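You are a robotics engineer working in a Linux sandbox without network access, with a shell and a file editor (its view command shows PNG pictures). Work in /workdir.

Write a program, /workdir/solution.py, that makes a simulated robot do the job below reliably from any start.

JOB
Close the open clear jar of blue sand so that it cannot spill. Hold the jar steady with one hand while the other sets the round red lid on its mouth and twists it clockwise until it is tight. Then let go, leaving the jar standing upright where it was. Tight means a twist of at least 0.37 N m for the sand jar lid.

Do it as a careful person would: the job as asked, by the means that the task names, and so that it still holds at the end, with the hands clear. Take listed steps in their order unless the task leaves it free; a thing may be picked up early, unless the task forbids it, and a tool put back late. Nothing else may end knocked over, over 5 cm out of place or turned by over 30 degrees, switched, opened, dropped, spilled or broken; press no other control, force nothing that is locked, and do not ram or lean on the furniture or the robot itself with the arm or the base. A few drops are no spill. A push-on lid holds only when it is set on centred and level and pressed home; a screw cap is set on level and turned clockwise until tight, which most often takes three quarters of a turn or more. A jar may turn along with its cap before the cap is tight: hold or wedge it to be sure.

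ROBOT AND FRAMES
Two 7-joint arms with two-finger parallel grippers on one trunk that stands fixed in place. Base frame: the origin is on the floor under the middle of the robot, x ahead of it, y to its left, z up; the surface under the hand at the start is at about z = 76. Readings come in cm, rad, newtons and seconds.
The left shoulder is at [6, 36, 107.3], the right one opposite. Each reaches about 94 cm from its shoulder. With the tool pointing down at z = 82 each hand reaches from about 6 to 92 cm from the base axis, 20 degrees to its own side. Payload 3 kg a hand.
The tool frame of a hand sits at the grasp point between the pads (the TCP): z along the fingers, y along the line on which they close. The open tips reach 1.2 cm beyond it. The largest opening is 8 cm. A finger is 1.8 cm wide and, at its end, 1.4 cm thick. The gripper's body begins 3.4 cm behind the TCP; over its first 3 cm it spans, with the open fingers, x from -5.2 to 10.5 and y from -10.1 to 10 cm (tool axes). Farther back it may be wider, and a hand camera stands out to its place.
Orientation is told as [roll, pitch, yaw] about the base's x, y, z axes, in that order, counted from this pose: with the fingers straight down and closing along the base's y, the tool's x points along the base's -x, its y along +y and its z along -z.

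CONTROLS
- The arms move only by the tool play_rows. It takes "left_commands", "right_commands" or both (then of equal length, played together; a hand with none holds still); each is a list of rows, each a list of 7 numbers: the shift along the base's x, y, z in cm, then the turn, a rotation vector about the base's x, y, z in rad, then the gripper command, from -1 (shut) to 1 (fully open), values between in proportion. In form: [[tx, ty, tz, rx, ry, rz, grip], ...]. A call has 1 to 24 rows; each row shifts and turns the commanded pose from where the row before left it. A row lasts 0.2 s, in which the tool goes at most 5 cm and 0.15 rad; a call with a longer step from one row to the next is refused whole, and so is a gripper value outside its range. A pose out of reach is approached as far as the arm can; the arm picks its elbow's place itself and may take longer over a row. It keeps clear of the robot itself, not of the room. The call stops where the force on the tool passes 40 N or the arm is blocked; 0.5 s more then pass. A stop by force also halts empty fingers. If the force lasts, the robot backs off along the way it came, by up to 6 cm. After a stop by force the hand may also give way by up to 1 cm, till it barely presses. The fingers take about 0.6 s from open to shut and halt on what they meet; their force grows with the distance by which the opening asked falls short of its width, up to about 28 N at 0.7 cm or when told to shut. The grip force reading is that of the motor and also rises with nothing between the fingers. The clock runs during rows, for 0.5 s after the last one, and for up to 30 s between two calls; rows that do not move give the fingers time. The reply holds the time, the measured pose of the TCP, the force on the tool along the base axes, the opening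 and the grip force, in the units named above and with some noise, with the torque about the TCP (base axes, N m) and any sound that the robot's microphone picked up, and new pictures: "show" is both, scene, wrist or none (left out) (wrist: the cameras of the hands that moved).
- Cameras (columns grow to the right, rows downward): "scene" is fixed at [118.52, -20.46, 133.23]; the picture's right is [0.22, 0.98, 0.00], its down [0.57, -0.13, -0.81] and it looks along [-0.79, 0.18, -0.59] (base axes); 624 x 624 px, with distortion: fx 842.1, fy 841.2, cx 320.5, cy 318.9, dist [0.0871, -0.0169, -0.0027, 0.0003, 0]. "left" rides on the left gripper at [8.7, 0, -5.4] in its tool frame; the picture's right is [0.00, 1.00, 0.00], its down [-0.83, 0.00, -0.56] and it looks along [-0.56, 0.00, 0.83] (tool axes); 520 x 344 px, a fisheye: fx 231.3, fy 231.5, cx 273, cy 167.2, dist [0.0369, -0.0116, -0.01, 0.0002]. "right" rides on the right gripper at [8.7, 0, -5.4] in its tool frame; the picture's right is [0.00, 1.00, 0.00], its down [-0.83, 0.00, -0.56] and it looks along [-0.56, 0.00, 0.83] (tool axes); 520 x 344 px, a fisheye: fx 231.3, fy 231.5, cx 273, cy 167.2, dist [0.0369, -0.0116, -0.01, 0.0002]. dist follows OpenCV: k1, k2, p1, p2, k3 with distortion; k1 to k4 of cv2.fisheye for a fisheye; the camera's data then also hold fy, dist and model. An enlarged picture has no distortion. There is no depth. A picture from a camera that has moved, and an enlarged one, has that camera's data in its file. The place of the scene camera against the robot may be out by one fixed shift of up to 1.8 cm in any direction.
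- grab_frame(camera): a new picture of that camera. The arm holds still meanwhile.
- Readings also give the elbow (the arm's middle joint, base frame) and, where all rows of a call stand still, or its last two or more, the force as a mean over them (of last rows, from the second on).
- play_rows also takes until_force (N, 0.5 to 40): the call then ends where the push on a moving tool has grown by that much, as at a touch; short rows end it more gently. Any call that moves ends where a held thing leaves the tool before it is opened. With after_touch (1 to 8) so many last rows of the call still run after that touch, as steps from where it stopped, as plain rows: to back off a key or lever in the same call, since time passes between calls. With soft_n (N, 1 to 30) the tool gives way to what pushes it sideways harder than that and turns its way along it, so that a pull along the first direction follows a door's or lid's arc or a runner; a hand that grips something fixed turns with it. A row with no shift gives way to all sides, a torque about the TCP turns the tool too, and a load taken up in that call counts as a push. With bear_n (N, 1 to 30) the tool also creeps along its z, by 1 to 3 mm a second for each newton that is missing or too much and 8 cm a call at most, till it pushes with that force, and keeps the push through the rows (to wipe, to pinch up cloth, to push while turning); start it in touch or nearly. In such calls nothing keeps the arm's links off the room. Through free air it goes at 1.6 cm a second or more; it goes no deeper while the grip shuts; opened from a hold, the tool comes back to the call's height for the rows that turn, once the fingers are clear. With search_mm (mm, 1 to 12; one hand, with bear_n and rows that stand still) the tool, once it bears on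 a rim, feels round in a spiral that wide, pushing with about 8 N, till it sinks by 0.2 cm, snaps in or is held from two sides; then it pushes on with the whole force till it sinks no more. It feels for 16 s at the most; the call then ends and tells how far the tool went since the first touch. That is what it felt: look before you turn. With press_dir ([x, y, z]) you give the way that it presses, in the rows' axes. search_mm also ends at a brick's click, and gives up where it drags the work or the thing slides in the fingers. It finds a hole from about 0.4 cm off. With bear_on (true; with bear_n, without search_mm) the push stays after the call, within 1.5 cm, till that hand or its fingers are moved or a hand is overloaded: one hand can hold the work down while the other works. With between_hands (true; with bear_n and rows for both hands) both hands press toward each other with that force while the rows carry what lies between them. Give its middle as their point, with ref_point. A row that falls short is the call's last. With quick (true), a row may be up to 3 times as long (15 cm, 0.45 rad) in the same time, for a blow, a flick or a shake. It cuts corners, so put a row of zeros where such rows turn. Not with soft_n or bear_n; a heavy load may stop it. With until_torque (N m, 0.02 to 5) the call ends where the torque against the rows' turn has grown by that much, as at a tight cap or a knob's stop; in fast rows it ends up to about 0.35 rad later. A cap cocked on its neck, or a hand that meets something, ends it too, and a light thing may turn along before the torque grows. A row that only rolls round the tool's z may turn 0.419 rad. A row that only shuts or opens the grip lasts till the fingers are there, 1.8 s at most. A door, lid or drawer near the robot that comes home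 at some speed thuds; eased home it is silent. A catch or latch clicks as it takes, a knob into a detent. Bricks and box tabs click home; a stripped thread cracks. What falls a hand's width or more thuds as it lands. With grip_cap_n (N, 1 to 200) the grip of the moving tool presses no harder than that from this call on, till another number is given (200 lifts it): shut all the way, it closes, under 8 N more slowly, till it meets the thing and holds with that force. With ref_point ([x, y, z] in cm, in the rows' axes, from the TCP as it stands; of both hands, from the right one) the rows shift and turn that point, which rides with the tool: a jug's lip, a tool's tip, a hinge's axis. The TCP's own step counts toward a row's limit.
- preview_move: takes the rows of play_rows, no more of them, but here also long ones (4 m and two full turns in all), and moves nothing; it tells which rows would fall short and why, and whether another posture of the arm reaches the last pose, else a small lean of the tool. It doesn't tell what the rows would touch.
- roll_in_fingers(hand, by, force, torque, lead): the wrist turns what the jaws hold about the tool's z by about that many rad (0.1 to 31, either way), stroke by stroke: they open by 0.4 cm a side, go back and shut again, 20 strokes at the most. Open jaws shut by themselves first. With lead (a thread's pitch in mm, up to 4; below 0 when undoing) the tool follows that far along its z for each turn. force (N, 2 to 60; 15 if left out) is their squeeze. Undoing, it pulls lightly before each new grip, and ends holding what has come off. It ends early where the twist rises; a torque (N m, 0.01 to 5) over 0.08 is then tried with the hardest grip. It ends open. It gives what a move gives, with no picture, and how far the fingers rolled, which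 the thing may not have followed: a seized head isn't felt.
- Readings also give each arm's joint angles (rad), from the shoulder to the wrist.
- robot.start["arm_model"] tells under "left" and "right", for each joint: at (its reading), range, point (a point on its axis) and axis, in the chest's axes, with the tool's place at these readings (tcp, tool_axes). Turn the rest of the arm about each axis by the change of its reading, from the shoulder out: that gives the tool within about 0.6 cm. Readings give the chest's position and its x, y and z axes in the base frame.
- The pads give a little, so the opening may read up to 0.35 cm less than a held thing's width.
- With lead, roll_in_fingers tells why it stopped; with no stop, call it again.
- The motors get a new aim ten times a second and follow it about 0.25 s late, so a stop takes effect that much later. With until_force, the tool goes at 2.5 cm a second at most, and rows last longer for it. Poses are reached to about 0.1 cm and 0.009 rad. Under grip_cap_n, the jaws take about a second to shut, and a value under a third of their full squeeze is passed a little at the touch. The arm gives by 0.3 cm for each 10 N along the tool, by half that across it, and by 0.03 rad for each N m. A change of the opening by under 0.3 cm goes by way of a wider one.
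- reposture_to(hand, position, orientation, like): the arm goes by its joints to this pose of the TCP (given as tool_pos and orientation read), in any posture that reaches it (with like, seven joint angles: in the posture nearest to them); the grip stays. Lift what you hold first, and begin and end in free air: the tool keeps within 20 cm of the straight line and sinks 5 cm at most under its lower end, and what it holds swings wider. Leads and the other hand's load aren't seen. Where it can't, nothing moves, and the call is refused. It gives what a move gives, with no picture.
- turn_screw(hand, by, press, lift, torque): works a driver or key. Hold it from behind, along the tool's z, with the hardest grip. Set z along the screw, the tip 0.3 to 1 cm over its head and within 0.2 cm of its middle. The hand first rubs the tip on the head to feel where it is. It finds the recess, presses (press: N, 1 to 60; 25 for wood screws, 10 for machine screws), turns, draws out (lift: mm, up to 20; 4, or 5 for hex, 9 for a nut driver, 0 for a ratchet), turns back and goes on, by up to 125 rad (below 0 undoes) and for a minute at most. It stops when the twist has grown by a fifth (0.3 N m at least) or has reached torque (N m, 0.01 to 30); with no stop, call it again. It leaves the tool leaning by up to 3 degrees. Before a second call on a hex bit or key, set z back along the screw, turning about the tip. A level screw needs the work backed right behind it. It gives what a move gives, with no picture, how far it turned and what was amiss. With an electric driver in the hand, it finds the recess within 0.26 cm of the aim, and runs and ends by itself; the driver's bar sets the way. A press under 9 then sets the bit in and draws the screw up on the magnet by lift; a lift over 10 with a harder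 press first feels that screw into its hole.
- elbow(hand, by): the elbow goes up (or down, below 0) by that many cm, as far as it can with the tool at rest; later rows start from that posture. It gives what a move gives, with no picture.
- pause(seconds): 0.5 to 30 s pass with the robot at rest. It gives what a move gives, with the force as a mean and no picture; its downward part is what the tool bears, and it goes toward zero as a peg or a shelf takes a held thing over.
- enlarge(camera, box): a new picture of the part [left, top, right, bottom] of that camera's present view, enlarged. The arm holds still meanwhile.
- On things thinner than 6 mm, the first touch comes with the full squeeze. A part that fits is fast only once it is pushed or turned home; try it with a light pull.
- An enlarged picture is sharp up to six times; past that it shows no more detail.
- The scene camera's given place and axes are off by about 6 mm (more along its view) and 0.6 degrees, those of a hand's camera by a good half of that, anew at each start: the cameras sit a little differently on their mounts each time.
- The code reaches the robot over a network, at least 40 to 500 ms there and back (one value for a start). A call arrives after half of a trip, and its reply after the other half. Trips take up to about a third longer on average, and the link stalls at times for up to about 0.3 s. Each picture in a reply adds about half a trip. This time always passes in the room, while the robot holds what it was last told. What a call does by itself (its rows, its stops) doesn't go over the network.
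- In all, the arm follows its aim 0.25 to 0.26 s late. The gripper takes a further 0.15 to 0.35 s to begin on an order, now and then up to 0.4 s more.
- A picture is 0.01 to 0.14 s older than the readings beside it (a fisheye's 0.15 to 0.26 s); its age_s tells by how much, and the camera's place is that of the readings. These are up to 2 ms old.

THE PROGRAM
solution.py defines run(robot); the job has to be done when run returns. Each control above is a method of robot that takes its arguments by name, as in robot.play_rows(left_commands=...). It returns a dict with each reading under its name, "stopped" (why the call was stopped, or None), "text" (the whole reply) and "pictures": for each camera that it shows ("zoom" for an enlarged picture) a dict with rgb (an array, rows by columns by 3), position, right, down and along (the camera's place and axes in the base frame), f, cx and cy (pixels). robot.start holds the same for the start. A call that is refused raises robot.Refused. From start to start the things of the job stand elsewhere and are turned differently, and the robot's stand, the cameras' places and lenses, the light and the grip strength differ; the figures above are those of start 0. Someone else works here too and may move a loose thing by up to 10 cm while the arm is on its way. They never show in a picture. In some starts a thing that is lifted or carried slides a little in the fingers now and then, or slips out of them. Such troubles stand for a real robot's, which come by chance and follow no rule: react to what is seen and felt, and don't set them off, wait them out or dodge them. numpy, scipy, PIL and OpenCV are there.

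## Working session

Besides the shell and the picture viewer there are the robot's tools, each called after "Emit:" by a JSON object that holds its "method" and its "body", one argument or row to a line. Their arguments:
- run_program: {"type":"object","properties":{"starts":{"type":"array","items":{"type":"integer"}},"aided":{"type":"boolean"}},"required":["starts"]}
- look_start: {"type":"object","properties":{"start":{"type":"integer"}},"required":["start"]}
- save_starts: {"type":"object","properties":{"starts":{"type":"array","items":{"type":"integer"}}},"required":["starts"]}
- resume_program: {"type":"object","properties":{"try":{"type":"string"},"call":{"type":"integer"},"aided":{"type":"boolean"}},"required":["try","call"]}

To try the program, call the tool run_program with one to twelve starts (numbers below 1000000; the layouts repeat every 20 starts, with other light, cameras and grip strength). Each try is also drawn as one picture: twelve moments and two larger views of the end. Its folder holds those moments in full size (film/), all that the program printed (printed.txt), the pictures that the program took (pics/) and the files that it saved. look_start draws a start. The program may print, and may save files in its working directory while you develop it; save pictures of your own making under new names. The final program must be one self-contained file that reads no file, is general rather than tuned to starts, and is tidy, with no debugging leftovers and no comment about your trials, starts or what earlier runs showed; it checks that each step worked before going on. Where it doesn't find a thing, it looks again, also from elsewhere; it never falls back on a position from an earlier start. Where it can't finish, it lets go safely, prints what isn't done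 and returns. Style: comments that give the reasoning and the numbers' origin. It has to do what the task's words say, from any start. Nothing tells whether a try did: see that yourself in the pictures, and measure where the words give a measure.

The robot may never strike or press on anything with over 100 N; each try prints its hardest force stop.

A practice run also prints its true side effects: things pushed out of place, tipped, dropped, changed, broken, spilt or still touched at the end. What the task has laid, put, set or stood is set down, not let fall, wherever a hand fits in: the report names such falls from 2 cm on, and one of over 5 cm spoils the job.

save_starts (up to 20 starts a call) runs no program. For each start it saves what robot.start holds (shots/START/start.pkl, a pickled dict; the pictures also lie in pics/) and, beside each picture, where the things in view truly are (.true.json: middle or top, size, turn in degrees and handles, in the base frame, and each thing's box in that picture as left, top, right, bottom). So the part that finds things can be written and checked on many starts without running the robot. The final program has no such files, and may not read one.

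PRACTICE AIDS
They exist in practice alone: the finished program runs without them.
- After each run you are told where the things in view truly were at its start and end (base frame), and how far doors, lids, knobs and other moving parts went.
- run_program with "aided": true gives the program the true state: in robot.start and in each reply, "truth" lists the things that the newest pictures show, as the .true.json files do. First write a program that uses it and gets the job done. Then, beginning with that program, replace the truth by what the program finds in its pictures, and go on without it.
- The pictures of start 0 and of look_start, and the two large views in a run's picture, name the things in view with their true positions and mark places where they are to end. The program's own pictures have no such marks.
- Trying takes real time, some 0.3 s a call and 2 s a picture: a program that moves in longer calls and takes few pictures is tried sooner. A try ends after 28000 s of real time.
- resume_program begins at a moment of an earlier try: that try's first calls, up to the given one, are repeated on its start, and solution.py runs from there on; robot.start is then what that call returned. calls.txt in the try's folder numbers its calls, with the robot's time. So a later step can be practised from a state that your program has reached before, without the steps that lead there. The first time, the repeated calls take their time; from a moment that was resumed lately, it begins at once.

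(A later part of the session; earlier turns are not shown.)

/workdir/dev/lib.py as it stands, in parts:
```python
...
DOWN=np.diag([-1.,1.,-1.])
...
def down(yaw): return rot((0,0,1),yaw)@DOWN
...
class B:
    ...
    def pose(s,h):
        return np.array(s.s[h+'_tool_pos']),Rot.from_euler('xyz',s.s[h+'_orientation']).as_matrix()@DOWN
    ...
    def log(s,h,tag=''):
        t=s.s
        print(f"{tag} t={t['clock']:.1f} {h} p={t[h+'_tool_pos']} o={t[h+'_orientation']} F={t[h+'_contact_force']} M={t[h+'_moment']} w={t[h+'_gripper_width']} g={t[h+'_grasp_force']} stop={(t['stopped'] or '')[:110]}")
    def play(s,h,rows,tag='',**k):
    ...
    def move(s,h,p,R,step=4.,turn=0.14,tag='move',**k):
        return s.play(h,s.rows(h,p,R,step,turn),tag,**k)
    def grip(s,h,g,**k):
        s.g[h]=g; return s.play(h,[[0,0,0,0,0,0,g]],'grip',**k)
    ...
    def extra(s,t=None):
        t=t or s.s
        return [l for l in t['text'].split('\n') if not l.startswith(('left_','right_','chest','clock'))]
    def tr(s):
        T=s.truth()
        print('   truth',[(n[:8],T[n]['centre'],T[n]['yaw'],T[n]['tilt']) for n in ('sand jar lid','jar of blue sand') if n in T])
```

View /workdir/dev/v.png

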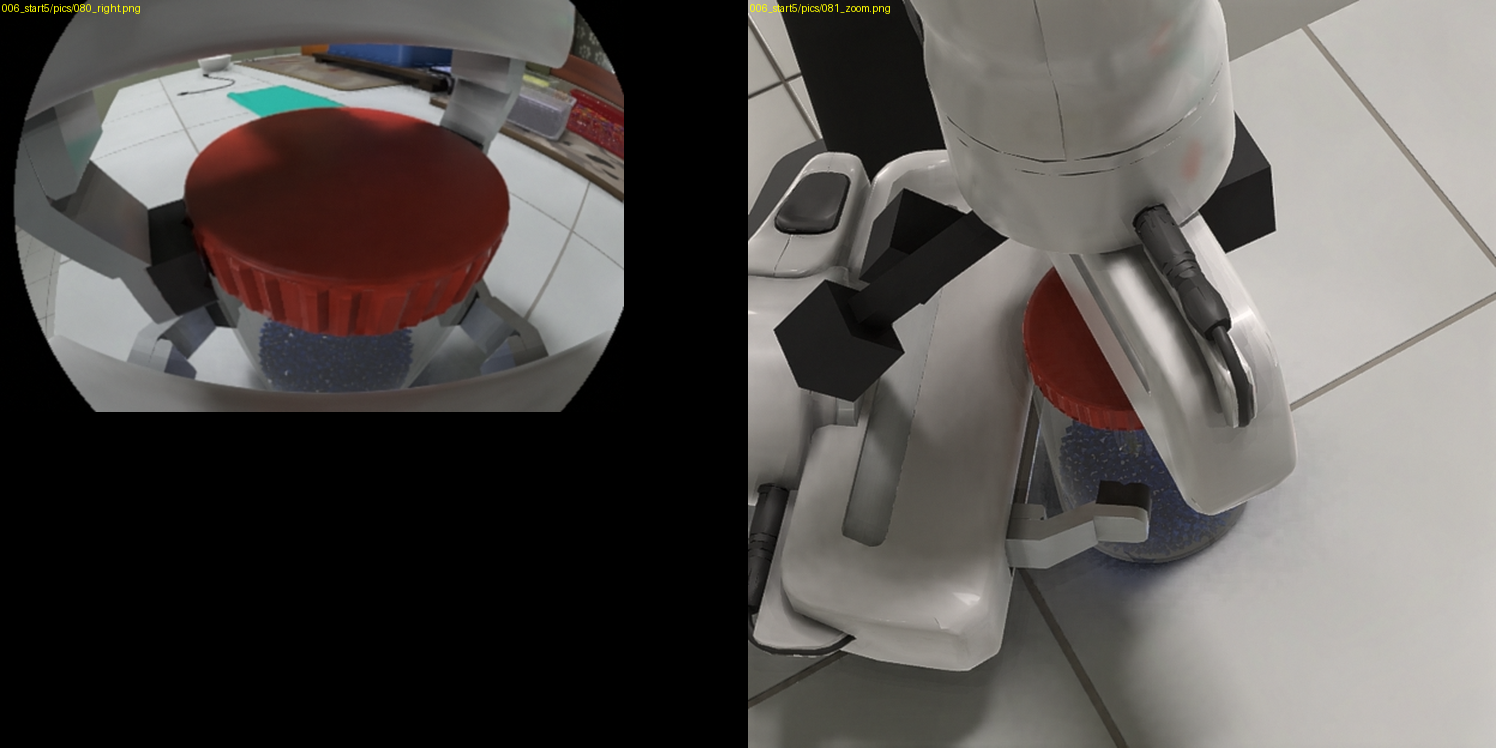

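```bash
cd /workdir; sed -n 48,62p runs/006_start5/calls.txt; cat > dev/e6.py <<'EOF'
def run(robot):
    b=B(robot)
    y0=b.s['left_orientation'][2]; cmd=0
    for k in range(34):
        d=0.03 if k<6 else 0.015
        cmd+=d
        r=b.r.play_rows(left_commands=[[0,0,0,0,0,-d,-1],[0,0,0,0,0,0,-1],[0,0,0,0,0,0,-1]]); b.s=r
        Rr=b.pose('right')[1]
        print(f"cmd {cmd:.3f} got {y0-r['left_orientation'][2]:.3f} z {r['left_tool_pos'][2]} F {r['left_contact_force']} M {r['left_moment'][2]} w {r['left_gripper_width']} R {r['right_moment'][2]} az {np.arctan2(Rr[1,2],Rr[0,2]):.3f} {r['right_gripper_width']}",b.extra()[1:])
        if k%5==4: b.tr()
        if r['stopped']: break
    b.tr()
    print(r['text'])
EOF
cat dev/lib.py dev/e6.py > solution.py
```

```text
48 60.3 s play_rows
49 60.3 s grab_frame
50 61.8 s play_rows
51 64.1 s play_rows
52 65.8 s play_rows
53 65.8 s grab_frame
54 67.5 s play_rows
55 69.0 s play_rows
56 70.6 s play_rows
57 72.2 s play_rows
58 72.2 s grab_frame
59 73.9 s play_rows
60 76.2 s play_rows
61 77.9 s play_rows
62 77.9 s grab_frame
```

Emit:
{"method": "resume_program", "body": {
  "try": "006_start5",
  "call": 56,
  "aided": true
}}

```text
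start 5: the program ran to its end; ended at 111 s after 41 calls; force stops 0; side effects: sand jar is still touched; picture: runs/007_start5/film.png
truly, at the start (base frame, cm): sand jar lid middle [70.0, 5.0, 76.7], turned -90.0 degrees; jar of blue sand middle [61.0, -10.0, 81.4], turned -90.0 degrees; green mat middle [79.8, 28.6, 76.1], its own corners [[87.3, 13.5, 76.1], [86.4, 43.5, 76.1], [85.8, 43.8, 76.3], [86.8, 13.8, 76.3]], 52% lying open
truly, at the end (base frame, cm): sand jar lid middle [60.9, -10.0, 86.4], turned 80.0 degrees; jar of blue sand middle [60.9, -10.0, 81.4], turned -91.0 degrees; green mat middle [79.8, 28.6, 76.1], its own corners [[87.3, 13.5, 76.1], [86.4, 43.5, 76.1], [85.8, 43.8, 76.3], [86.8, 13.8, 76.3]], 52% lying open
1.3, 5.6] M 0.33 w 7.3 R -0.4 az 0.948 7.54 []
   truth [('sand jar', [61.0, -10.0, 86.5], 91.0, 0), ('jar of b', [61.0, -10.0, 81.4], -91.0, 0)]
cmd 0.405 got 0.393 z 86.45 F [-1.0, 1.3, 5.2] M 0.48 w 7.3 R -0.46 az 0.948 7.54 []
cmd 0.420 got 0.407 z 86.45 F [-1.1, -0.5, 5.6] M 0.48 w 7.3 R -0.45 az 0.947 7.54 []
cmd 0.435 got 0.419 z 86.45 F [-1.9, 1.6, 6.3] M 0.5 w 7.3 R -0.48 az 0.945 7.54 []
cmd 0.450 got 0.438 z 86.45 F [-2.1, 0.4, 6.3] M 0.51 w 7.3 R -0.46 az 0.945 7.54 []
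cmd 0.465 got 0.449 z 86.45 F [-2.6, -0.8, 3.9] M 0.51 w 7.3 R -0.51 az 0.944 7.54 []
   truth [('sand jar', [61.0, -10.0, 86.5], 88.0, 0), ('jar of b', [61.0, -10.0, 81.4], -91.0, 0)]
cmd 0.480 got 0.465 z 86.44 F [-2.4, -0.2, 4.0] M 0.53 w 7.3 R -0.59 az 0.944 7.54 []
cmd 0.495 got 0.479 z 86.44 F [-2.6, 0.4, 5.2] M 0.59 w 7.3 R -0.63 az 0.943 7.54 []
cmd 0.510 got 0.491 z 86.44 F [-2.2, 0.3, 4.5] M 0.51 w 7.3 R -0.53 az 0.942 7.54 []
cmd 0.525 got 0.507 z 86.44 F [0.4, 0.7, 4.4] M 0.61 w 7.3 R -0.63 az 0.943 7.54 []
cmd 0.540 got 0.523 z 86.44 F [1.5, 0.4, 5.1] M 0.52 w 7.3 R -0.59 az 0.941 7.54 []
   truth [('sand jar', [61.0, -10.1, 86.4], 83.0, 0), ('jar of b', [61.0, -10.1, 81.4], -91.0, 0)]
cmd 0.555 got 0.540 z 86.44 F [-1.4, 0.9, 4.8] M 0.53 w 7.3 R -0.6 az 0.942 7.54 []
cmd 0.570 got 0.552 z 86.44 F [-2.5, 1.7, 5.4] M 0.68 w 7.3 R -0.75 az 0.939 7.54 []
cmd 0.585 got 0.568 z 86.44 F [-2.5, 3.0, 6.4] M 0.66 w 7.3 R -0.63 az 0.940 7.54 []
cmd 0.600 got 0.585 z 86.44 F [1.9, -1.3, 2.1] M 0.54 w 7.3 R -0.65 az 0.941 7.54 []
   truth [('sand jar', [60.9, -10.0, 86.4], 80.0, 0), ('jar of b', [60.9, -10.0, 81.4], -91.0, 0)]
clock: 110.9
left_tool_pos: [60.93, -10.03, 86.44]
left_orientation: [0.0, -0.003, 0.077]
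left_contact_force: [1.9, -1.3, 2.1]
left_mean force: [0.43, -0.42, 4.49]
left_moment: [0.02, 0.02, 0.54]
left_gripper_width: 7.3
left_grasp_force: 37.5
left_joint angles: [0.792, 0.759, -0.119, 1.489, 0.101, 0.897, 0.719]
left_elbow: [26.16, 16.99, 124.63]
right_tool_pos: [60.68, -10.41, 81.58]
right_orientation: [0.187, 1.55, -2.014]
right_contact_force: [-0.9, 0.6, 0.4]
right_mean force: [0.34, -0.45, 0.0]
right_moment: [-0.06, -0.11, -0.65]
right_gripper_width: 7.54
right_grasp_force: 38.4
right_joint angles: [0.023, 0.703, 0.194, 2.225, 2.349, 1.306, 0.065]
right_elbow: [32.67, -33.75, 126.16]
left joints allow a turn about the tool's z of: [4.712, -1.571]
chest position: [-0.01, 0.02, 107.3]
chest axes: [[1.0, 0.0, 0.0001], [0.0, 1.0, 0.0], [-0.0001, 0.0, 1.0]]
```

```bash
cd /workdir; cut -c1-200 runs/007_start5/printed.txt | head -24
```

```text
cmd 0.030 got 0.030 z 86.45 F [-3.9, 2.9, 7.8] M 0.04 w 7.3 R -0.15 az 0.957 7.54 []
cmd 0.060 got 0.060 z 86.45 F [-2.1, 1.0, 3.7] M 0.1 w 7.3 R -0.11 az 0.957 7.54 []
cmd 0.090 got 0.088 z 86.45 F [-1.7, 1.5, 3.3] M 0.05 w 7.3 R -0.08 az 0.957 7.54 []
cmd 0.120 got 0.118 z 86.45 F [-2.6, 1.4, 4.3] M 0.05 w 7.3 R -0.09 az 0.958 7.54 []
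cmd 0.150 got 0.149 z 86.44 F [-2.0, 2.0, 4.0] M 0.13 w 7.3 R -0.08 az 0.957 7.54 []
   truth [('sand jar', [61.0, -10.1, 86.5], 105.0, 0), ('jar of b', [61.0, -10.1, 81.4], -90.0, 0)]
cmd 0.180 got 0.175 z 86.44 F [-1.7, 1.9, 5.1] M 0.15 w 7.3 R -0.14 az 0.955 7.54 []
cmd 0.195 got 0.189 z 86.44 F [-0.5, 1.4, 2.7] M 0.16 w 7.3 R -0.12 az 0.955 7.54 []
cmd 0.210 got 0.205 z 86.44 F [-0.5, 1.7, 4.6] M 0.22 w 7.3 R -0.19 az 0.955 7.54 []
cmd 0.225 got 0.220 z 86.44 F [-2.3, -0.9, 4.1] M 0.21 w 7.3 R -0.22 az 0.953 7.54 []
cmd 0.240 got 0.233 z 86.44 F [-2.1, -0.8, 5.3] M 0.21 w 7.3 R -0.31 az 0.952 7.54 []
   truth [('sand jar', [61.0, -10.1, 86.5], 100.0, 0), ('jar of b', [61.0, -10.1, 81.4], -91.0, 0)]
cmd 0.255 got 0.252 z 86.44 F [-1.8, 0.5, 4.3] M 0.28 w 7.3 R -0.27 az 0.952 7.54 []
cmd 0.270 got 0.260 z 86.44 F [-2.8, 0.1, 5.3] M 0.27 w 7.3 R -0.27 az 0.952 7.54 []
cmd 0.285 got 0.278 z 86.44 F [-2.2, 0.6, 3.7] M 0.27 w 7.3 R -0.24 az 0.952 7.54 []
cmd 0.300 got 0.292 z 86.46 F [-0.9, 0.1, 4.2] M 0.31 w 7.3 R -0.28 az 0.952 7.54 []
cmd 0.315 got 0.309 z 86.45 F [-1.3, 0.2, 3.8] M 0.35 w 7.3 R -0.36 az 0.950 7.54 []
   truth [('sand jar', [61.0, -10.0, 86.5], 96.0, 0), ('jar of b', [61.0, -10.0, 81.4], -91.0, 0)]
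cmd 0.330 got 0.321 z 86.45 F [-2.1, -0.8, 4.3] M 0.34 w 7.3 R -0.32 az 0.950 7.54 []
cmd 0.345 got 0.337 z 86.45 F [-0.5, 1.0, 5.2] M 0.36 w 7.3 R -0.37 az 0.949 7.54 []
cmd 0.360 got 0.351 z 86.45 F [-1.5, 0.2, 4.6] M 0.42 w 7.3 R -0.41 az 0.950 7.54 []
cmd 0.375 got 0.365 z 86.45 F [0.0, 2.6, 5.4] M 0.35 w 7.3 R -0.36 az 0.949 7.54 []
cmd 0.390 got 0.381 z 86.45 F [0.9, 1.3, 5.6] M 0.33 w 7.3 R -0.4 az 0.948 7.54 []
   truth [('sand jar', [61.0, -10.0, 86.5], 91.0, 0), ('jar of b', [61.0, -10.0, 81.4], -91.0, 0)]
```

```bash
cd /workdir; tail -2 runs/007_start5/calls.txt; cat > dev/e7.py <<'EOF'
def run(robot):
    b=B(robot)
    p=b.c['left'][0].copy(); p[2]=87.2
    b.grip('left',1); b.tr()
    b.c['left']=b.pose('left')
    b.move('left',p,down(1.5),tag='back')
    b.move('left',b.c['left'][0]+p-b.pose('left')[0],down(1.5),tag='back')
    b.grip('left',-1); b.tr()
    y0=b.s['left_orientation'][2]; cmd=0
    for k in range(22):
        d=0.015 if k<6 else 0.06
        cmd+=d
        r=b.r.play_rows(left_commands=[[0,0,0,0,0,-d,-1],[0,0,0,0,0,0,-1],[0,0,0,0,0,0,-1]]); b.s=r
        Rr=b.pose('right')[1]
        print(f"cmd {cmd:.3f} got {y0-r['left_orientation'][2]:.3f} z {r['left_tool_pos'][2]} F {r['left_contact_force']} M {r['left_moment'][2]} w {r['left_gripper_width']} R {r['right_moment'][2]} az {np.arctan2(Rr[1,2],Rr[0,2]):.3f} {r['right_gripper_width']}",b.extra()[1:])
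        if k%4==3: b.tr()
        if r['stopped']: break
    b.tr()
EOF
cat dev/lib.py dev/e7.py > solution.py
```

```text
96 110.9 s play_rows
97 111.0 s grab_frame
```

Emit:
{"method": "resume_program", "body": {
  "try": "007_start5",
  "call": 97,
  "aided": true
}}

```text
start 5: the program ran to its end; ended at 144 s after 34 calls; force stops 0; side effects: sand jar is still touched; picture: runs/008_start5/film.png
truly, at the start (base frame, cm): sand jar lid middle [70.0, 5.0, 76.7], turned -90.0 degrees; jar of blue sand middle [61.0, -10.0, 81.4], turned -90.0 degrees; green mat middle [79.8, 28.6, 76.1], its own corners [[87.3, 13.5, 76.1], [86.4, 43.5, 76.1], [85.8, 43.8, 76.3], [86.8, 13.8, 76.3]], 52% lying open
truly, at the end (base frame, cm): sand jar lid middle [61.5, -9.7, 86.5], turned 56.0 degrees; jar of blue sand middle [61.4, -9.8, 81.4], turned -112.0 degrees; green mat middle [79.8, 28.6, 76.1], its own corners [[87.3, 13.5, 76.1], [86.4, 43.5, 76.1], [85.8, 43.8, 76.3], [86.8, 13.8, 76.3]], 52% lying open
10.0, 81.4], -90.0, 0)]
cmd 0.015 got 0.011 z 87.19 F [-0.5, 1.0, 0.7] M 0.22 w 7.27 R -0.21 az 0.952 7.54 []
cmd 0.030 got 0.016 z 87.19 F [-0.8, -0.3, 0.7] M 0.46 w 7.27 R -0.41 az 0.946 7.54 []
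cmd 0.045 got 0.027 z 87.19 F [-0.1, 0.3, 1.2] M 0.64 w 7.27 R -0.61 az 0.942 7.54 []
cmd 0.060 got 0.043 z 87.19 F [-1.6, 0.2, 0.7] M 0.55 w 7.27 R -0.54 az 0.941 7.54 []
   truth [('sand jar', [61.0, -10.0, 86.4], 79.0, 0), ('jar of b', [61.0, -10.0, 81.4], -91.0, 0)]
cmd 0.075 got 0.058 z 87.2 F [-0.1, -2.7, 0.3] M 0.69 w 7.27 R -0.7 az 0.939 7.54 []
cmd 0.090 got 0.074 z 87.19 F [-2.5, -1.3, 0.1] M 0.53 w 7.27 R -0.46 az 0.943 7.54 []
cmd 0.150 got 0.118 z 87.18 F [0.2, -0.6, 0.5] M 1.14 w 7.28 R -1.16 az 0.925 7.54 []
cmd 0.210 got 0.175 z 87.18 F [0.6, -0.8, 0.5] M 1.09 w 7.28 R -1.1 az 0.925 7.49 []
   truth [('sand jar', [61.0, -10.0, 86.4], 72.0, 0), ('jar of b', [61.0, -10.0, 81.4], -95.0, 0)]
cmd 0.270 got 0.245 z 87.19 F [0.0, 4.2, 0.7] M 0.95 w 7.25 R -0.92 az 0.930 7.42 []
cmd 0.330 got 0.289 z 87.18 F [0.3, 2.9, 1.5] M 1.39 w 7.25 R -1.38 az 0.917 7.41 []
cmd 0.390 got 0.341 z 87.19 F [1.2, -1.5, 0.3] M 1.81 w 7.24 R -1.74 az 0.908 7.41 []
cmd 0.450 got 0.392 z 87.16 F [0.0, -0.5, 2.8] M 2.03 w 7.24 R -1.96 az 0.899 7.42 []
   truth [('sand jar', [61.0, -10.0, 86.4], 62.0, 0), ('jar of b', [61.0, -10.0, 81.4], -105.0, 0)]
cmd 0.510 got 0.437 z 87.2 F [0.5, -2.5, 2.4] M 2.5 w 7.24 R -2.41 az 0.888 7.44 []
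cmd 0.570 got 0.506 z 87.22 F [3.1, -0.2, 1.8] M 2.17 w 7.24 R -2.07 az 0.898 7.53 []
cmd 0.630 got 0.554 z 87.22 F [3.3, -0.6, 2.5] M 2.56 w 7.26 R -2.46 az 0.885 7.52 []
cmd 0.690 got 0.633 z 87.18 F [1.3, 0.1, 3.6] M 2.05 w 7.36 R -2.0 az 0.900 7.52 []
   truth [('sand jar', [61.2, -9.8, 86.5], 56.0, 0), ('jar of b', [61.2, -9.8, 81.4], -111.0, 0)]
cmd 0.750 got 0.701 z 87.17 F [3.5, 0.4, 1.0] M 1.73 w 7.38 R -1.76 az 0.910 7.52 []
cmd 0.810 got 0.765 z 87.17 F [1.2, 1.4, 1.0] M 1.62 w 7.37 R -1.62 az 0.913 7.53 []
cmd 0.870 got 0.844 z 87.16 F [-1.5, 0.9, 2.4] M 1.16 w 7.29 R -1.23 az 0.923 7.52 []
cmd 0.930 got 0.898 z 87.15 F [-4.1, 1.5, 5.6] M 1.27 w 7.21 R -1.18 az 0.922 7.52 []
   truth [('sand jar', [61.4, -9.7, 86.5], 58.0, 1), ('jar of b', [61.3, -9.7, 81.4], -110.0, 1)]
cmd 0.990 got 0.932 z 87.16 F [-4.4, 0.7, 2.7] M 1.97 w 7.21 R -1.92 az 0.901 7.52 []
cmd 1.050 got 0.987 z 87.17 F [-4.9, 1.1, 3.6] M 2.09 w 7.21 R -2.11 az 0.896 7.52 []
   truth [('sand jar', [61.5, -9.7, 86.5], 56.0, 1), ('jar of b', [61.4, -9.8, 81.4], -112.0, 1)]
```

```bash
cd /workdir; cut -c1-200 runs/008_start5/printed.txt | head -18
```

```text
grip t=112.4 left p=[60.92, -10.02, 86.41] o=[0.0, -0.002, 0.077] F=[-0.9, 0.2, -1.2] M=[0.0, 0.01, 0.04] w=7.99 g=0.0 stop=
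   truth [('sand jar', [60.9, -10.0, 86.4], 81.0, 0), ('jar of b', [60.9, -10.0, 81.4], -90.0, 0)]
back t=115.2 left p=[60.91, -10.08, 87.05] o=[-0.001, 0.002, 1.489] F=[-0.8, -0.1, 0.2] M=[-0.02, 0.02, 0.0] w=7.99 g=0.1 stop=
back t=116.0 left p=[61.04, -10.02, 87.2] o=[-0.002, 0.002, 1.486] F=[0.6, 0.4, -0.3] M=[-0.05, 0.02, -0.01] w=7.99 g=0.2 stop=
grip t=117.7 left p=[60.99, -10.05, 87.19] o=[-0.002, 0.002, 1.486] F=[-0.6, -0.1, -0.1] M=[-0.01, -0.01, 0.02] w=7.27 g=37.9 stop=
   truth [('sand jar', [61.0, -10.0, 86.4], 81.0, 0), ('jar of b', [61.0, -10.0, 81.4], -90.0, 0)]
cmd 0.015 got 0.011 z 87.19 F [-0.5, 1.0, 0.7] M 0.22 w 7.27 R -0.21 az 0.952 7.54 []
cmd 0.030 got 0.016 z 87.19 F [-0.8, -0.3, 0.7] M 0.46 w 7.27 R -0.41 az 0.946 7.54 []
cmd 0.045 got 0.027 z 87.19 F [-0.1, 0.3, 1.2] M 0.64 w 7.27 R -0.61 az 0.942 7.54 []
cmd 0.060 got 0.043 z 87.19 F [-1.6, 0.2, 0.7] M 0.55 w 7.27 R -0.54 az 0.941 7.54 []
   truth [('sand jar', [61.0, -10.0, 86.4], 79.0, 0), ('jar of b', [61.0, -10.0, 81.4], -91.0, 0)]
cmd 0.075 got 0.058 z 87.2 F [-0.1, -2.7, 0.3] M 0.69 w 7.27 R -0.7 az 0.939 7.54 []
cmd 0.090 got 0.074 z 87.19 F [-2.5, -1.3, 0.1] M 0.53 w 7.27 R -0.46 az 0.943 7.54 []
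cmd 0.150 got 0.118 z 87.18 F [0.2, -0.6, 0.5] M 1.14 w 7.28 R -1.16 az 0.925 7.54 []
cmd 0.210 got 0.175 z 87.18 F [0.6, -0.8, 0.5] M 1.09 w 7.28 R -1.1 az 0.925 7.49 []
   truth [('sand jar', [61.0, -10.0, 86.4], 72.0, 0), ('jar of b', [61.0, -10.0, 81.4], -95.0, 0)]
cmd 0.270 got 0.245 z 87.19 F [0.0, 4.2, 0.7] M 0.95 w 7.25 R -0.92 az 0.930 7.42 []
cmd 0.330 got 0.289 z 87.18 F [0.3, 2.9, 1.5] M 1.39 w 7.25 R -1.38 az 0.917 7.41 []
```

```bash
cd /workdir; sed -n 10,16p runs/005_start5/calls.txt; grep -n "move t" runs/005_start5/printed.txt | cut -c1-100 | tail -4; cat > dev/e8.py <<'EOF'
def run(robot):
    b=B(robot)
    az=np.radians(55); a=np.array([np.cos(az),np.sin(az),0]); l=np.array([-a[1],a[0],0])
    c=np.array([60.98,-9.98,0]); R=down(az+0.4)
    for d in (a,l):
      for off in (0.6,0.45,0.35,0.27,0.2):
        p=c+d*off
        b.move('left',p+[0,0,88.8],R,step=0.5,tag=f'OFF {off}')
        b.move('left',p+[0,0,87.0],R,step=0.15,until_force=4,tag='  down')
        r=b.s=robot.play_rows(left_commands=[[0,0,0,0,0,0,-1]]*3); print('   mean',r['left_mean force'],r['left_moment'],r['left_tool_pos'],r['right_tool_pos']); b.tr()
        b.move('left',np.r_[b.c['left'][0][:2],88.8],R,step=0.3,until_force=6,tag='  up')
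        if b.s['stopped']: b.tr(); return
EOF
cat dev/lib.py dev/e8.py > solution.py
```

```text
10 20.6 s play_rows
11 23.3 s play_rows
12 23.4 s grab_frame
13 25.6 s play_rows
14 25.7 s grab_frame
15 25.8 s grab_frame
16 28.9 s play_rows
10:move t=20.6 left p=[69.94, 4.85, 92.06] o=[0.0, 0.002, 0.0] F=[-0.4, -0.1, -0.6] M=[-0.02, 0.01, 
11:move t=23.3 left p=[60.89, -10.0, 92.83] o=[0.002, 0.0, 1.356] F=[0.4, 0.2, -0.5] M=[0.02, -0.02,
13:move t=25.6 left p=[61.06, -9.87, 88.93] o=[0.002, 0.0, 1.361] F=[-0.1, 0.0, -0.1] M=[-0.02, 0.0,
15:move t=28.9 left p=[60.98, -9.96, 87.48] o=[0.0, 0.002, 1.361] F=[-0.5, 1.6, -0.2] M=[0.01, 0.02,
```

```bash
cd /workdir; sed -i "s|    c=np.array(\[60.98,-9.98,0\]); R=down(az+0.4)|    c=np.array([60.98,-9.98,0]); R=down(az+0.4); b.c['left']=(np.array([61,-10,89.]),R)|" dev/e8.py; cat dev/lib.py dev/e8.py > solution.py
```

```text
(no output)
```

Emit:
{"method": "resume_program", "body": {
  "try": "005_start5",
  "call": 13,
  "aided": true
}}

```text
start 5: the program ran to its end; ended at 52 s after 26 calls; force stops 0; side effects: sand jar is still touched; picture: runs/009_start5/film.png
truly, at the start (base frame, cm): sand jar lid middle [70.0, 5.0, 76.7], turned -90.0 degrees; jar of blue sand middle [61.0, -10.0, 81.4], turned -90.0 degrees; green mat middle [79.8, 28.6, 76.1], its own corners [[87.3, 13.5, 76.1], [86.4, 43.5, 76.1], [85.8, 43.8, 76.3], [86.8, 13.8, 76.3]], 52% lying open
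truly, at the end (base frame, cm): sand jar lid middle [61.1, -9.9, 86.9], turned -12.0 degrees; jar of blue sand middle [61.1, -9.9, 81.5], turned -91.0 degrees; green mat middle [79.8, 28.6, 76.1], its own corners [[87.3, 13.5, 76.1], [86.4, 43.5, 76.1], [85.8, 43.8, 76.3], [86.8, 13.8, 76.3]], 52% lying open
8.23] [60.66, -10.39, 81.6]
   truth [('sand jar', [61.2, -9.7, 87.5], -12.0, 0), ('jar of b', [61.0, -10.0, 81.4], -90.0, 0)]
  up t=35.7 left p=[61.25, -9.72, 88.8] o=[-0.002, -0.005, 1.354] F=[0.4, 0.3, 0.1] M=[0.04, 0.0, 0.01] w=7.41 g=38.0 stop=
OFF 0.35 t=36.5 left p=[61.16, -9.7, 88.82] o=[-0.002, -0.003, 1.356] F=[0.2, 0.4, 1.4] M=[0.0, 0.04, 0.02] w=7.41 g=38.0 stop=
  down t=38.2 left p=[61.12, -9.64, 88.21] o=[-0.002, -0.003, 1.356] F=[0.0, -0.5, 1.5] M=[-0.03, -0.04, -0.02] w=7.41 g=38.0 stop=stopped in row 6 (left hand): the force on the tool changed by as much as was asked; the commanded pose now li
   mean [-0.06, -0.14, 0.33] [-0.02, -0.02, 0.01] [61.12, -9.64, 88.21] [60.67, -10.38, 81.6]
   truth [('sand jar', [61.1, -9.7, 87.5], -12.0, 0), ('jar of b', [61.0, -10.0, 81.4], -90.0, 0)]
  up t=40.4 left p=[61.21, -9.68, 88.82] o=[-0.002, -0.003, 1.356] F=[0.0, 0.3, 0.1] M=[-0.01, -0.01, -0.02] w=7.41 g=38.0 stop=
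OFF 0.27 t=41.2 left p=[61.15, -9.77, 88.8] o=[-0.002, -0.003, 1.356] F=[-0.4, 0.3, -0.9] M=[0.02, 0.01, -0.05] w=7.41 g=37.9 stop=
  down t=43.3 left p=[61.21, -9.77, 88.19] o=[0.0, 0.0, 1.36] F=[-0.7, 0.9, 1.0] M=[0.01, -0.01, 0.01] w=7.41 g=37.9 stop=stopped in row 8 (left hand): the force on the tool changed by as much as was asked; the commanded pose now li
   mean [-0.11, -0.01, 0.34] [0.01, 0.02, 0.0] [61.14, -9.87, 88.2] [60.66, -10.38, 81.6]
   truth [('sand jar', [61.1, -9.9, 87.5], -12.0, 0), ('jar of b', [61.0, -10.0, 81.4], -90.0, 0)]
  up t=45.8 left p=[61.3, -9.78, 88.84] o=[0.0, 0.0, 1.36] F=[0.3, 0.5, 0.0] M=[-0.03, -0.01, 0.02] w=7.41 g=37.5 stop=
OFF 0.2 t=46.5 left p=[61.24, -9.87, 88.83] o=[0.0, 0.0, 1.36] F=[-0.2, 0.2, -0.2] M=[0.01, 0.0, -0.01] w=7.41 g=37.9 stop=
  down t=49.5 left p=[61.11, -9.82, 87.48] o=[0.002, 0.0, 1.36] F=[-0.6, 0.2, 1.2] M=[0.01, 0.07, -0.01] w=7.41 g=38.0 stop=stopped in row 12 (left hand): the force on the tool changed by as much as was asked; the commanded pose now l
   mean [-1.83, 1.16, 0.57] [0.05, 0.12, -0.07] [61.15, -9.85, 87.48] [60.77, -10.41, 81.59]
   truth [('sand jar', [61.1, -9.9, 86.8], -12.0, 0), ('jar of b', [61.1, -10.0, 81.4], -91.0, 0)]
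  up t=52.0 left p=[61.15, -9.86, 87.59] o=[0.002, 0.0, 1.36] F=[-0.4, 1.8, -1.4] M=[0.05, 0.03, -0.03] w=7.41 g=37.8 stop=stopped in row 3 (left hand): the force on the tool changed by as much as was asked; the commanded pose now li
   truth [('sand jar', [61.1, -9.9, 86.9], -12.0, 0), ('jar of b', [61.1, -9.9, 81.5], -91.0, 0)]
```

```bash
cd /workdir; sed -E 's/ o=\[[^]]*\]//; s/stop=stopped in/STOP/; s/\(left hand.*//' runs/009_start5/printed.txt | cut -c1-170
```

```text
OFF 0.6 t=26.6 left p=[61.33, -9.38, 88.69] F=[0.3, -0.4, 0.6] M=[0.0, 0.01, 0.04] w=7.41 g=37.7 stop=
  down t=28.4 left p=[61.32, -9.45, 88.22] F=[-0.3, -0.5, 0.5] M=[-0.01, -0.04, 0.03] w=7.41 g=38.0 STOP row 6 
   mean [-0.29, 0.2, 0.38] [0.04, 0.02, 0.01] [61.32, -9.46, 88.22] [60.67, -10.39, 81.6]
   truth [('sand jar', [61.3, -9.6, 87.5], -12.0, 0), ('jar of b', [61.0, -10.0, 81.4], -90.0, 0)]
  up t=30.8 left p=[61.3, -9.46, 88.85] F=[0.5, -0.1, -0.5] M=[-0.01, 0.0, 0.02] w=7.41 g=37.5 stop=
OFF 0.45 t=31.6 left p=[61.2, -9.65, 88.86] F=[0.5, -0.2, 0.1] M=[-0.03, -0.03, -0.01] w=7.41 g=38.3 stop=
  down t=33.5 left p=[61.2, -9.65, 88.23] F=[0.5, 0.6, 1.0] M=[0.0, -0.03, -0.03] w=7.41 g=38.2 STOP row 7 
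   mean [0.0, 0.13, 0.52] [0.04, -0.03, 0.0] [61.2, -9.66, 88.23] [60.66, -10.39, 81.6]
   truth [('sand jar', [61.2, -9.7, 87.5], -12.0, 0), ('jar of b', [61.0, -10.0, 81.4], -90.0, 0)]
  up t=35.7 left p=[61.25, -9.72, 88.8] F=[0.4, 0.3, 0.1] M=[0.04, 0.0, 0.01] w=7.41 g=38.0 stop=
OFF 0.35 t=36.5 left p=[61.16, -9.7, 88.82] F=[0.2, 0.4, 1.4] M=[0.0, 0.04, 0.02] w=7.41 g=38.0 stop=
  down t=38.2 left p=[61.12, -9.64, 88.21] F=[0.0, -0.5, 1.5] M=[-0.03, -0.04, -0.02] w=7.41 g=38.0 STOP row 6 
   mean [-0.06, -0.14, 0.33] [-0.02, -0.02, 0.01] [61.12, -9.64, 88.21] [60.67, -10.38, 81.6]
   truth [('sand jar', [61.1, -9.7, 87.5], -12.0, 0), ('jar of b', [61.0, -10.0, 81.4], -90.0, 0)]
  up t=40.4 left p=[61.21, -9.68, 88.82] F=[0.0, 0.3, 0.1] M=[-0.01, -0.01, -0.02] w=7.41 g=38.0 stop=
OFF 0.27 t=41.2 left p=[61.15, -9.77, 88.8] F=[-0.4, 0.3, -0.9] M=[0.02, 0.01, -0.05] w=7.41 g=37.9 stop=
  down t=43.3 left p=[61.21, -9.77, 88.19] F=[-0.7, 0.9, 1.0] M=[0.01, -0.01, 0.01] w=7.41 g=37.9 STOP row 8 
   mean [-0.11, -0.01, 0.34] [0.01, 0.02, 0.0] [61.14, -9.87, 88.2] [60.66, -10.38, 81.6]
   truth [('sand jar', [61.1, -9.9, 87.5], -12.0, 0), ('jar of b', [61.0, -10.0, 81.4], -90.0, 0)]
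  up t=45.8 left p=[61.3, -9.78, 88.84] F=[0.3, 0.5, 0.0] M=[-0.03, -0.01, 0.02] w=7.41 g=37.5 stop=
OFF 0.2 t=46.5 left p=[61.24, -9.87, 88.83] F=[-0.2, 0.2, -0.2] M=[0.01, 0.0, -0.01] w=7.41 g=37.9 stop=
  down t=49.5 left p=[61.11, -9.82, 87.48] F=[-0.6, 0.2, 1.2] M=[0.01, 0.07, -0.01] w=7.41 g=38.0 STOP row 12 
   mean [-1.83, 1.16, 0.57] [0.05, 0.12, -0.07] [61.15, -9.85, 87.48] [60.77, -10.41, 81.59]
   truth [('sand jar', [61.1, -9.9, 86.8], -12.0, 0), ('jar of b', [61.1, -10.0, 81.4], -91.0, 0)]
  up t=52.0 left p=[61.15, -9.86, 87.59] F=[-0.4, 1.8, -1.4] M=[0.05, 0.03, -0.03] w=7.41 g=37.8 STOP row 3 
   truth [('sand jar', [61.1, -9.9, 86.9], -12.0, 0), ('jar of b', [61.1, -9.9, 81.5], -91.0, 0)]
```

```bash
cd /workdir; cat > dev/e9.py <<'EOF'
def run(robot):
    b=B(robot)
    az=np.radians(55); a=np.array([np.cos(az),np.sin(az),0]); l=np.array([-a[1],a[0],0])
    c=np.array([60.98,-9.98,0]); R=down(az+0.4); b.c['left']=(np.array([61,-10,89.]),R)
    p=c+a*0.55+l*0.1
    b.move('left',p+[0,0,88.8],R,step=0.5)
    b.move('left',p+[0,0,87.0],R,step=0.15,until_force=4,tag='  down'); b.tr()
    b.play('left',[[0,0,0,0,0,0,-1]]*3,'search',bear_n=8,search_mm=7); print(b.s['stopped'],b.extra()); b.log('right'); b.tr()
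    r=b.s=robot.play_rows(left_commands=[[0,0,0,0,0,0,-1]]*3); print('   mean',r['left_mean force'],r['left_moment'],r['left_tool_pos'],r['right_tool_pos'],r['right_mean force'])
    b.play('left',[[0,0,0,0,0,-0.1,-1]]*8,'turn'); b.tr()
    r=b.s=robot.play_rows(left_commands=[[0,0,0,0,0,0,-1]]*3); print('   mean',r['left_mean force'],r['left_moment'],r['left_tool_pos'],r['right_tool_pos'],r['right_mean force'])
    b.grip('left',1); b.tr()
    b.play('left',[[0,0,0,0,0,0.2,1]]*4,'back'); b.tr()
    b.grip('left',-1); b.tr()
    b.play('left',[[0,0,0,0,0,-0.1,-1]]*8,'turn'); b.tr()
    r=b.s=robot.play_rows(left_commands=[[0,0,0,0,0,0,-1]]*3); print('   mean',r['left_mean force'],r['left_moment'],r['left_tool_pos'],r['right_tool_pos'],r['right_mean force'])
EOF
cat dev/lib.py dev/e9.py > solution.py
```

```text
(no output)
```

Emit:
{"method": "resume_program", "body": {
  "try": "005_start5",
  "call": 13,
  "aided": true
}}

```text
start 5: the program ran to its end; ended at 49 s after 18 calls; force stops 0; side effects: sand jar is still touched; picture: runs/010_start5/film.png
truly, at the start (base frame, cm): sand jar lid middle [70.0, 5.0, 76.7], turned -90.0 degrees; jar of blue sand middle [61.0, -10.0, 81.4], turned -90.0 degrees; green mat middle [79.8, 28.6, 76.1], its own corners [[87.3, 13.5, 76.1], [86.4, 43.5, 76.1], [85.8, 43.8, 76.3], [86.8, 13.8, 76.3]], 52% lying open
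truly, at the end (base frame, cm): sand jar lid middle [60.9, -10.0, 86.7], turned -103.0 degrees; jar of blue sand middle [60.9, -10.0, 81.4], turned -90.0 degrees; green mat middle [79.8, 28.6, 76.1], its own corners [[87.3, 13.5, 76.1], [86.4, 43.5, 76.1], [85.8, 43.8, 76.3], [86.8, 13.8, 76.3]], 52% lying open
, 87.5], -12.0, 0), ('jar of b', [61.0, -10.0, 81.4], -90.0, 0)]
search t=35.6 left p=[60.99, -9.89, 87.45] o=[-0.006, -0.009, 1.367] F=[1.6, 0.3, 0.6] M=[-0.02, 0.02, 0.01] w=7.41 g=38.0 stop=stopped in row 3 (left hand): it sank and bears again, or is held from two sides; the commanded pose is now th
stopped in row 3 (left hand): it sank and bears again, or is held from two sides; the commanded pose is now the measured one ["left joints allow a turn about the tool's z of: [6.109, -0.349]", 'the left tool went since the first touch: [-0.23, -0.31, -0.75]', 'stopped in row 3 (left hand): it sank and bears again, or is held from two sides; the commanded pose is now the measured one']
 t=35.6 right p=[60.67, -10.38, 81.56] o=[-0.26, 1.555, -2.442] F=[0.1, -0.1, 0.9] M=[0.02, -0.01, -0.01] w=7.54 g=38.3 stop=stopped in row 3 (left hand): it sank and bears again, or is held from two sides; the commanded pose is now th
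   truth [('sand jar', [61.0, -10.0, 86.7], -11.0, 0), ('jar of b', [61.0, -10.0, 81.4], -90.0, 0)]
   mean [0.14, -0.24, 0.41] [-0.01, 0.01, -0.02] [60.99, -9.89, 87.45] [60.67, -10.38, 81.56] [0.02, 0.29, -0.05]
turn t=39.0 left p=[61.03, -9.91, 87.4] o=[-0.005, -0.01, 0.571] F=[1.2, -0.5, -0.4] M=[-0.02, 0.02, 0.06] w=7.41 g=37.8 stop=
   truth [('sand jar', [60.9, -10.0, 86.7], -57.0, 0), ('jar of b', [60.9, -10.0, 81.4], -90.0, 0)]
   mean [0.92, -0.35, -0.41] [-0.01, 0.03, 0.04] [61.03, -9.91, 87.4] [60.66, -10.37, 81.57] [-0.65, 0.44, -0.05]
grip t=41.5 left p=[61.03, -9.92, 87.4] o=[-0.005, -0.011, 0.567] F=[1.6, -0.4, -0.1] M=[0.02, 0.03, 0.02] w=8.0 g=0.0 stop=
   truth [('sand jar', [61.0, -10.0, 86.7], -57.0, 0), ('jar of b', [61.0, -10.0, 81.4], -90.0, 0)]
back t=42.9 left p=[60.98, -9.89, 87.41] o=[-0.005, -0.007, 1.372] F=[0.1, 0.6, 0.1] M=[0.0, -0.03, 0.01] w=8.0 g=0.0 stop=
   truth [('sand jar', [61.0, -10.0, 86.7], -57.0, 0), ('jar of b', [61.0, -10.0, 81.4], -90.0, 0)]
grip t=44.7 left p=[60.98, -9.9, 87.39] o=[-0.007, -0.007, 1.37] F=[0.4, 1.5, 0.0] M=[-0.01, 0.01, -0.02] w=7.35 g=37.8 stop=
   truth [('sand jar', [61.0, -10.0, 86.7], -57.0, 0), ('jar of b', [61.0, -10.0, 81.4], -90.0, 0)]
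turn t=47.7 left p=[61.01, -9.98, 87.35] o=[-0.007, -0.009, 0.57] F=[1.2, 0.6, 0.0] M=[-0.01, -0.03, 0.07] w=7.35 g=37.3 stop=
   truth [('sand jar', [60.9, -10.0, 86.7], -103.0, 0), ('jar of b', [60.9, -10.0, 81.4], -90.0, 0)]
   mean [1.53, 0.77, -0.34] [0.02, -0.03, 0.07] [61.01, -9.98, 87.35] [60.64, -10.41, 81.58] [-1.52, -0.69, 1.32]
```

```bash
cd /workdir; sed -E 's/stop=stopped in/STOP/; s/\(left hand.*//' runs/010_start5/printed.txt | cut -c1-420 | head -12
```

```text
move t=26.6 left p=[61.2, -9.39, 88.71] o=[0.002, 0.002, 1.363] F=[0.3, -0.4, 0.6] M=[0.0, 0.01, 0.04] w=7.41 g=37.7 stop=
  down t=28.6 left p=[61.19, -9.52, 88.22] o=[0.0, 0.002, 1.361] F=[-0.3, -0.5, 0.9] M=[-0.02, -0.04, 0.03] w=7.41 g=38.0 STOP row 7 
   truth [('sand jar', [61.2, -9.6, 87.5], -12.0, 0), ('jar of b', [61.0, -10.0, 81.4], -90.0, 0)]
search t=35.6 left p=[60.99, -9.89, 87.45] o=[-0.006, -0.009, 1.367] F=[1.6, 0.3, 0.6] M=[-0.02, 0.02, 0.01] w=7.41 g=38.0 STOP row 3 
stopped in row 3 
 t=35.6 right p=[60.67, -10.38, 81.56] o=[-0.26, 1.555, -2.442] F=[0.1, -0.1, 0.9] M=[0.02, -0.01, -0.01] w=7.54 g=38.3 STOP row 3 
   truth [('sand jar', [61.0, -10.0, 86.7], -11.0, 0), ('jar of b', [61.0, -10.0, 81.4], -90.0, 0)]
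   mean [0.14, -0.24, 0.41] [-0.01, 0.01, -0.02] [60.99, -9.89, 87.45] [60.67, -10.38, 81.56] [0.02, 0.29, -0.05]
turn t=39.0 left p=[61.03, -9.91, 87.4] o=[-0.005, -0.01, 0.571] F=[1.2, -0.5, -0.4] M=[-0.02, 0.02, 0.06] w=7.41 g=37.8 stop=
   truth [('sand jar', [60.9, -10.0, 86.7], -57.0, 0), ('jar of b', [60.9, -10.0, 81.4], -90.0, 0)]
   mean [0.92, -0.35, -0.41] [-0.01, 0.03, 0.04] [61.03, -9.91, 87.4] [60.66, -10.37, 81.57] [-0.65, 0.44, -0.05]
grip t=41.5 left p=[61.03, -9.92, 87.4] o=[-0.005, -0.011, 0.567] F=[1.6, -0.4, -0.1] M=[0.02, 0.03, 0.02] w=8.0 g=0.0 stop=
```

```bash
cd /workdir; python3 -c "
import pickle,sys
sys.path.insert(0,'dev')
import numpy as np
from PIL import Image
from lib import *
for i in range(0,20,3):
    s=pickle.load(open(f'shots/{i}/start.pkl','rb'))
    for h in ('left','right'):
        p=s['pictures'][h]; R=Rot.from_euler('xyz',s[h+'_orientation']).as_matrix()@DOWN
        print(i,h,R.T@(p['position']-s[h+'_tool_pos']),(R.T@p['along']).round(3).tolist(),p['cx'],p['cy'],p['dist'].tolist())
M=Image.new('RGB',(1760,1200))
k=0
for f in ['runs/002_start5/pics/003_right.png','runs/003_start5/pics/012_left.png','shots/15/pics/000_left.png','shots/2/pics/000_right.png']:
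    im=Image.open(f).convert('RGB')
    for j,box in enumerate([(110,210,220,310),(335,210,445,310)]):
        M.paste(im.crop(box).resize((440,400),Image.BICUBIC),((k%2)*880+j*440,(k//2)*400))
    k+=1
M.paste(Image.open('runs/003_start5/pics/012_left.png'),(0,800))
M.save('dev/v.png')
"
```

```text
0 left [ 8.65  0.05 -5.4 ] [-0.562, 0.002, 0.827] 273.0 167.2 [0.0369, -0.0116, -0.01, 0.0002]
0 right [ 8.78  0.   -5.42] [-0.562, 0.002, 0.827] 273.0 167.2 [0.0369, -0.0116, -0.01, 0.0002]
3 left [ 8.59  0.03 -5.38] [-0.562, 0.0, 0.827] 273.0 167.2 [0.0369, -0.0116, -0.01, 0.0002]
3 right [ 8.7   0.17 -5.42] [-0.562, 0.0, 0.827] 273.0 167.2 [0.0369, -0.0116, -0.01, 0.0002]
6 left [ 8.68  0.04 -5.4 ] [-0.561, 0.0, 0.828] 273.0 167.2 [0.0369, -0.0116, -0.01, 0.0002]
6 right [ 8.76  0.01 -5.42] [-0.562, 0.0, 0.828] 273.0 167.2 [0.0369, -0.0116, -0.01, 0.0002]
9 left [ 8.62  0.06 -5.4 ] [-0.563, 0.001, 0.827] 273.0 167.2 [0.0369, -0.0116, -0.01, 0.0002]
9 right [ 8.78  0.06 -5.41] [-0.562, 0.0, 0.827] 273.0 167.2 [0.0369, -0.0116, -0.01, 0.0002]
12 left [ 8.63  0.04 -5.4 ] [-0.563, 0.0, 0.827] 273.0 167.2 [0.0369, -0.0116, -0.01, 0.0002]
12 right [ 8.78  0.03 -5.45] [-0.563, 0.0, 0.827] 273.0 167.2 [0.0369, -0.0116, -0.01, 0.0002]
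15 left [ 8.61  0.02 -5.42] [-0.561, -0.0, 0.828] 273.0 167.2 [0.0369, -0.0116, -0.01, 0.0002]
15 right [ 8.73  0.12 -5.42] [-0.561, 0.0, 0.828] 273.0 167.2 [0.0369, -0.0116, -0.01, 0.0002]
18 left [ 8.69  0.   -5.37] [-0.563, -0.0, 0.826] 273.0 167.2 [0.0369, -0.0116, -0.01, 0.0002]
18 right [ 8.69 -0.09 -5.41] [-0.564, -0.0, 0.826] 273.0 167.2 [0.0369, -0.0116, -0.01, 0.0002]
```

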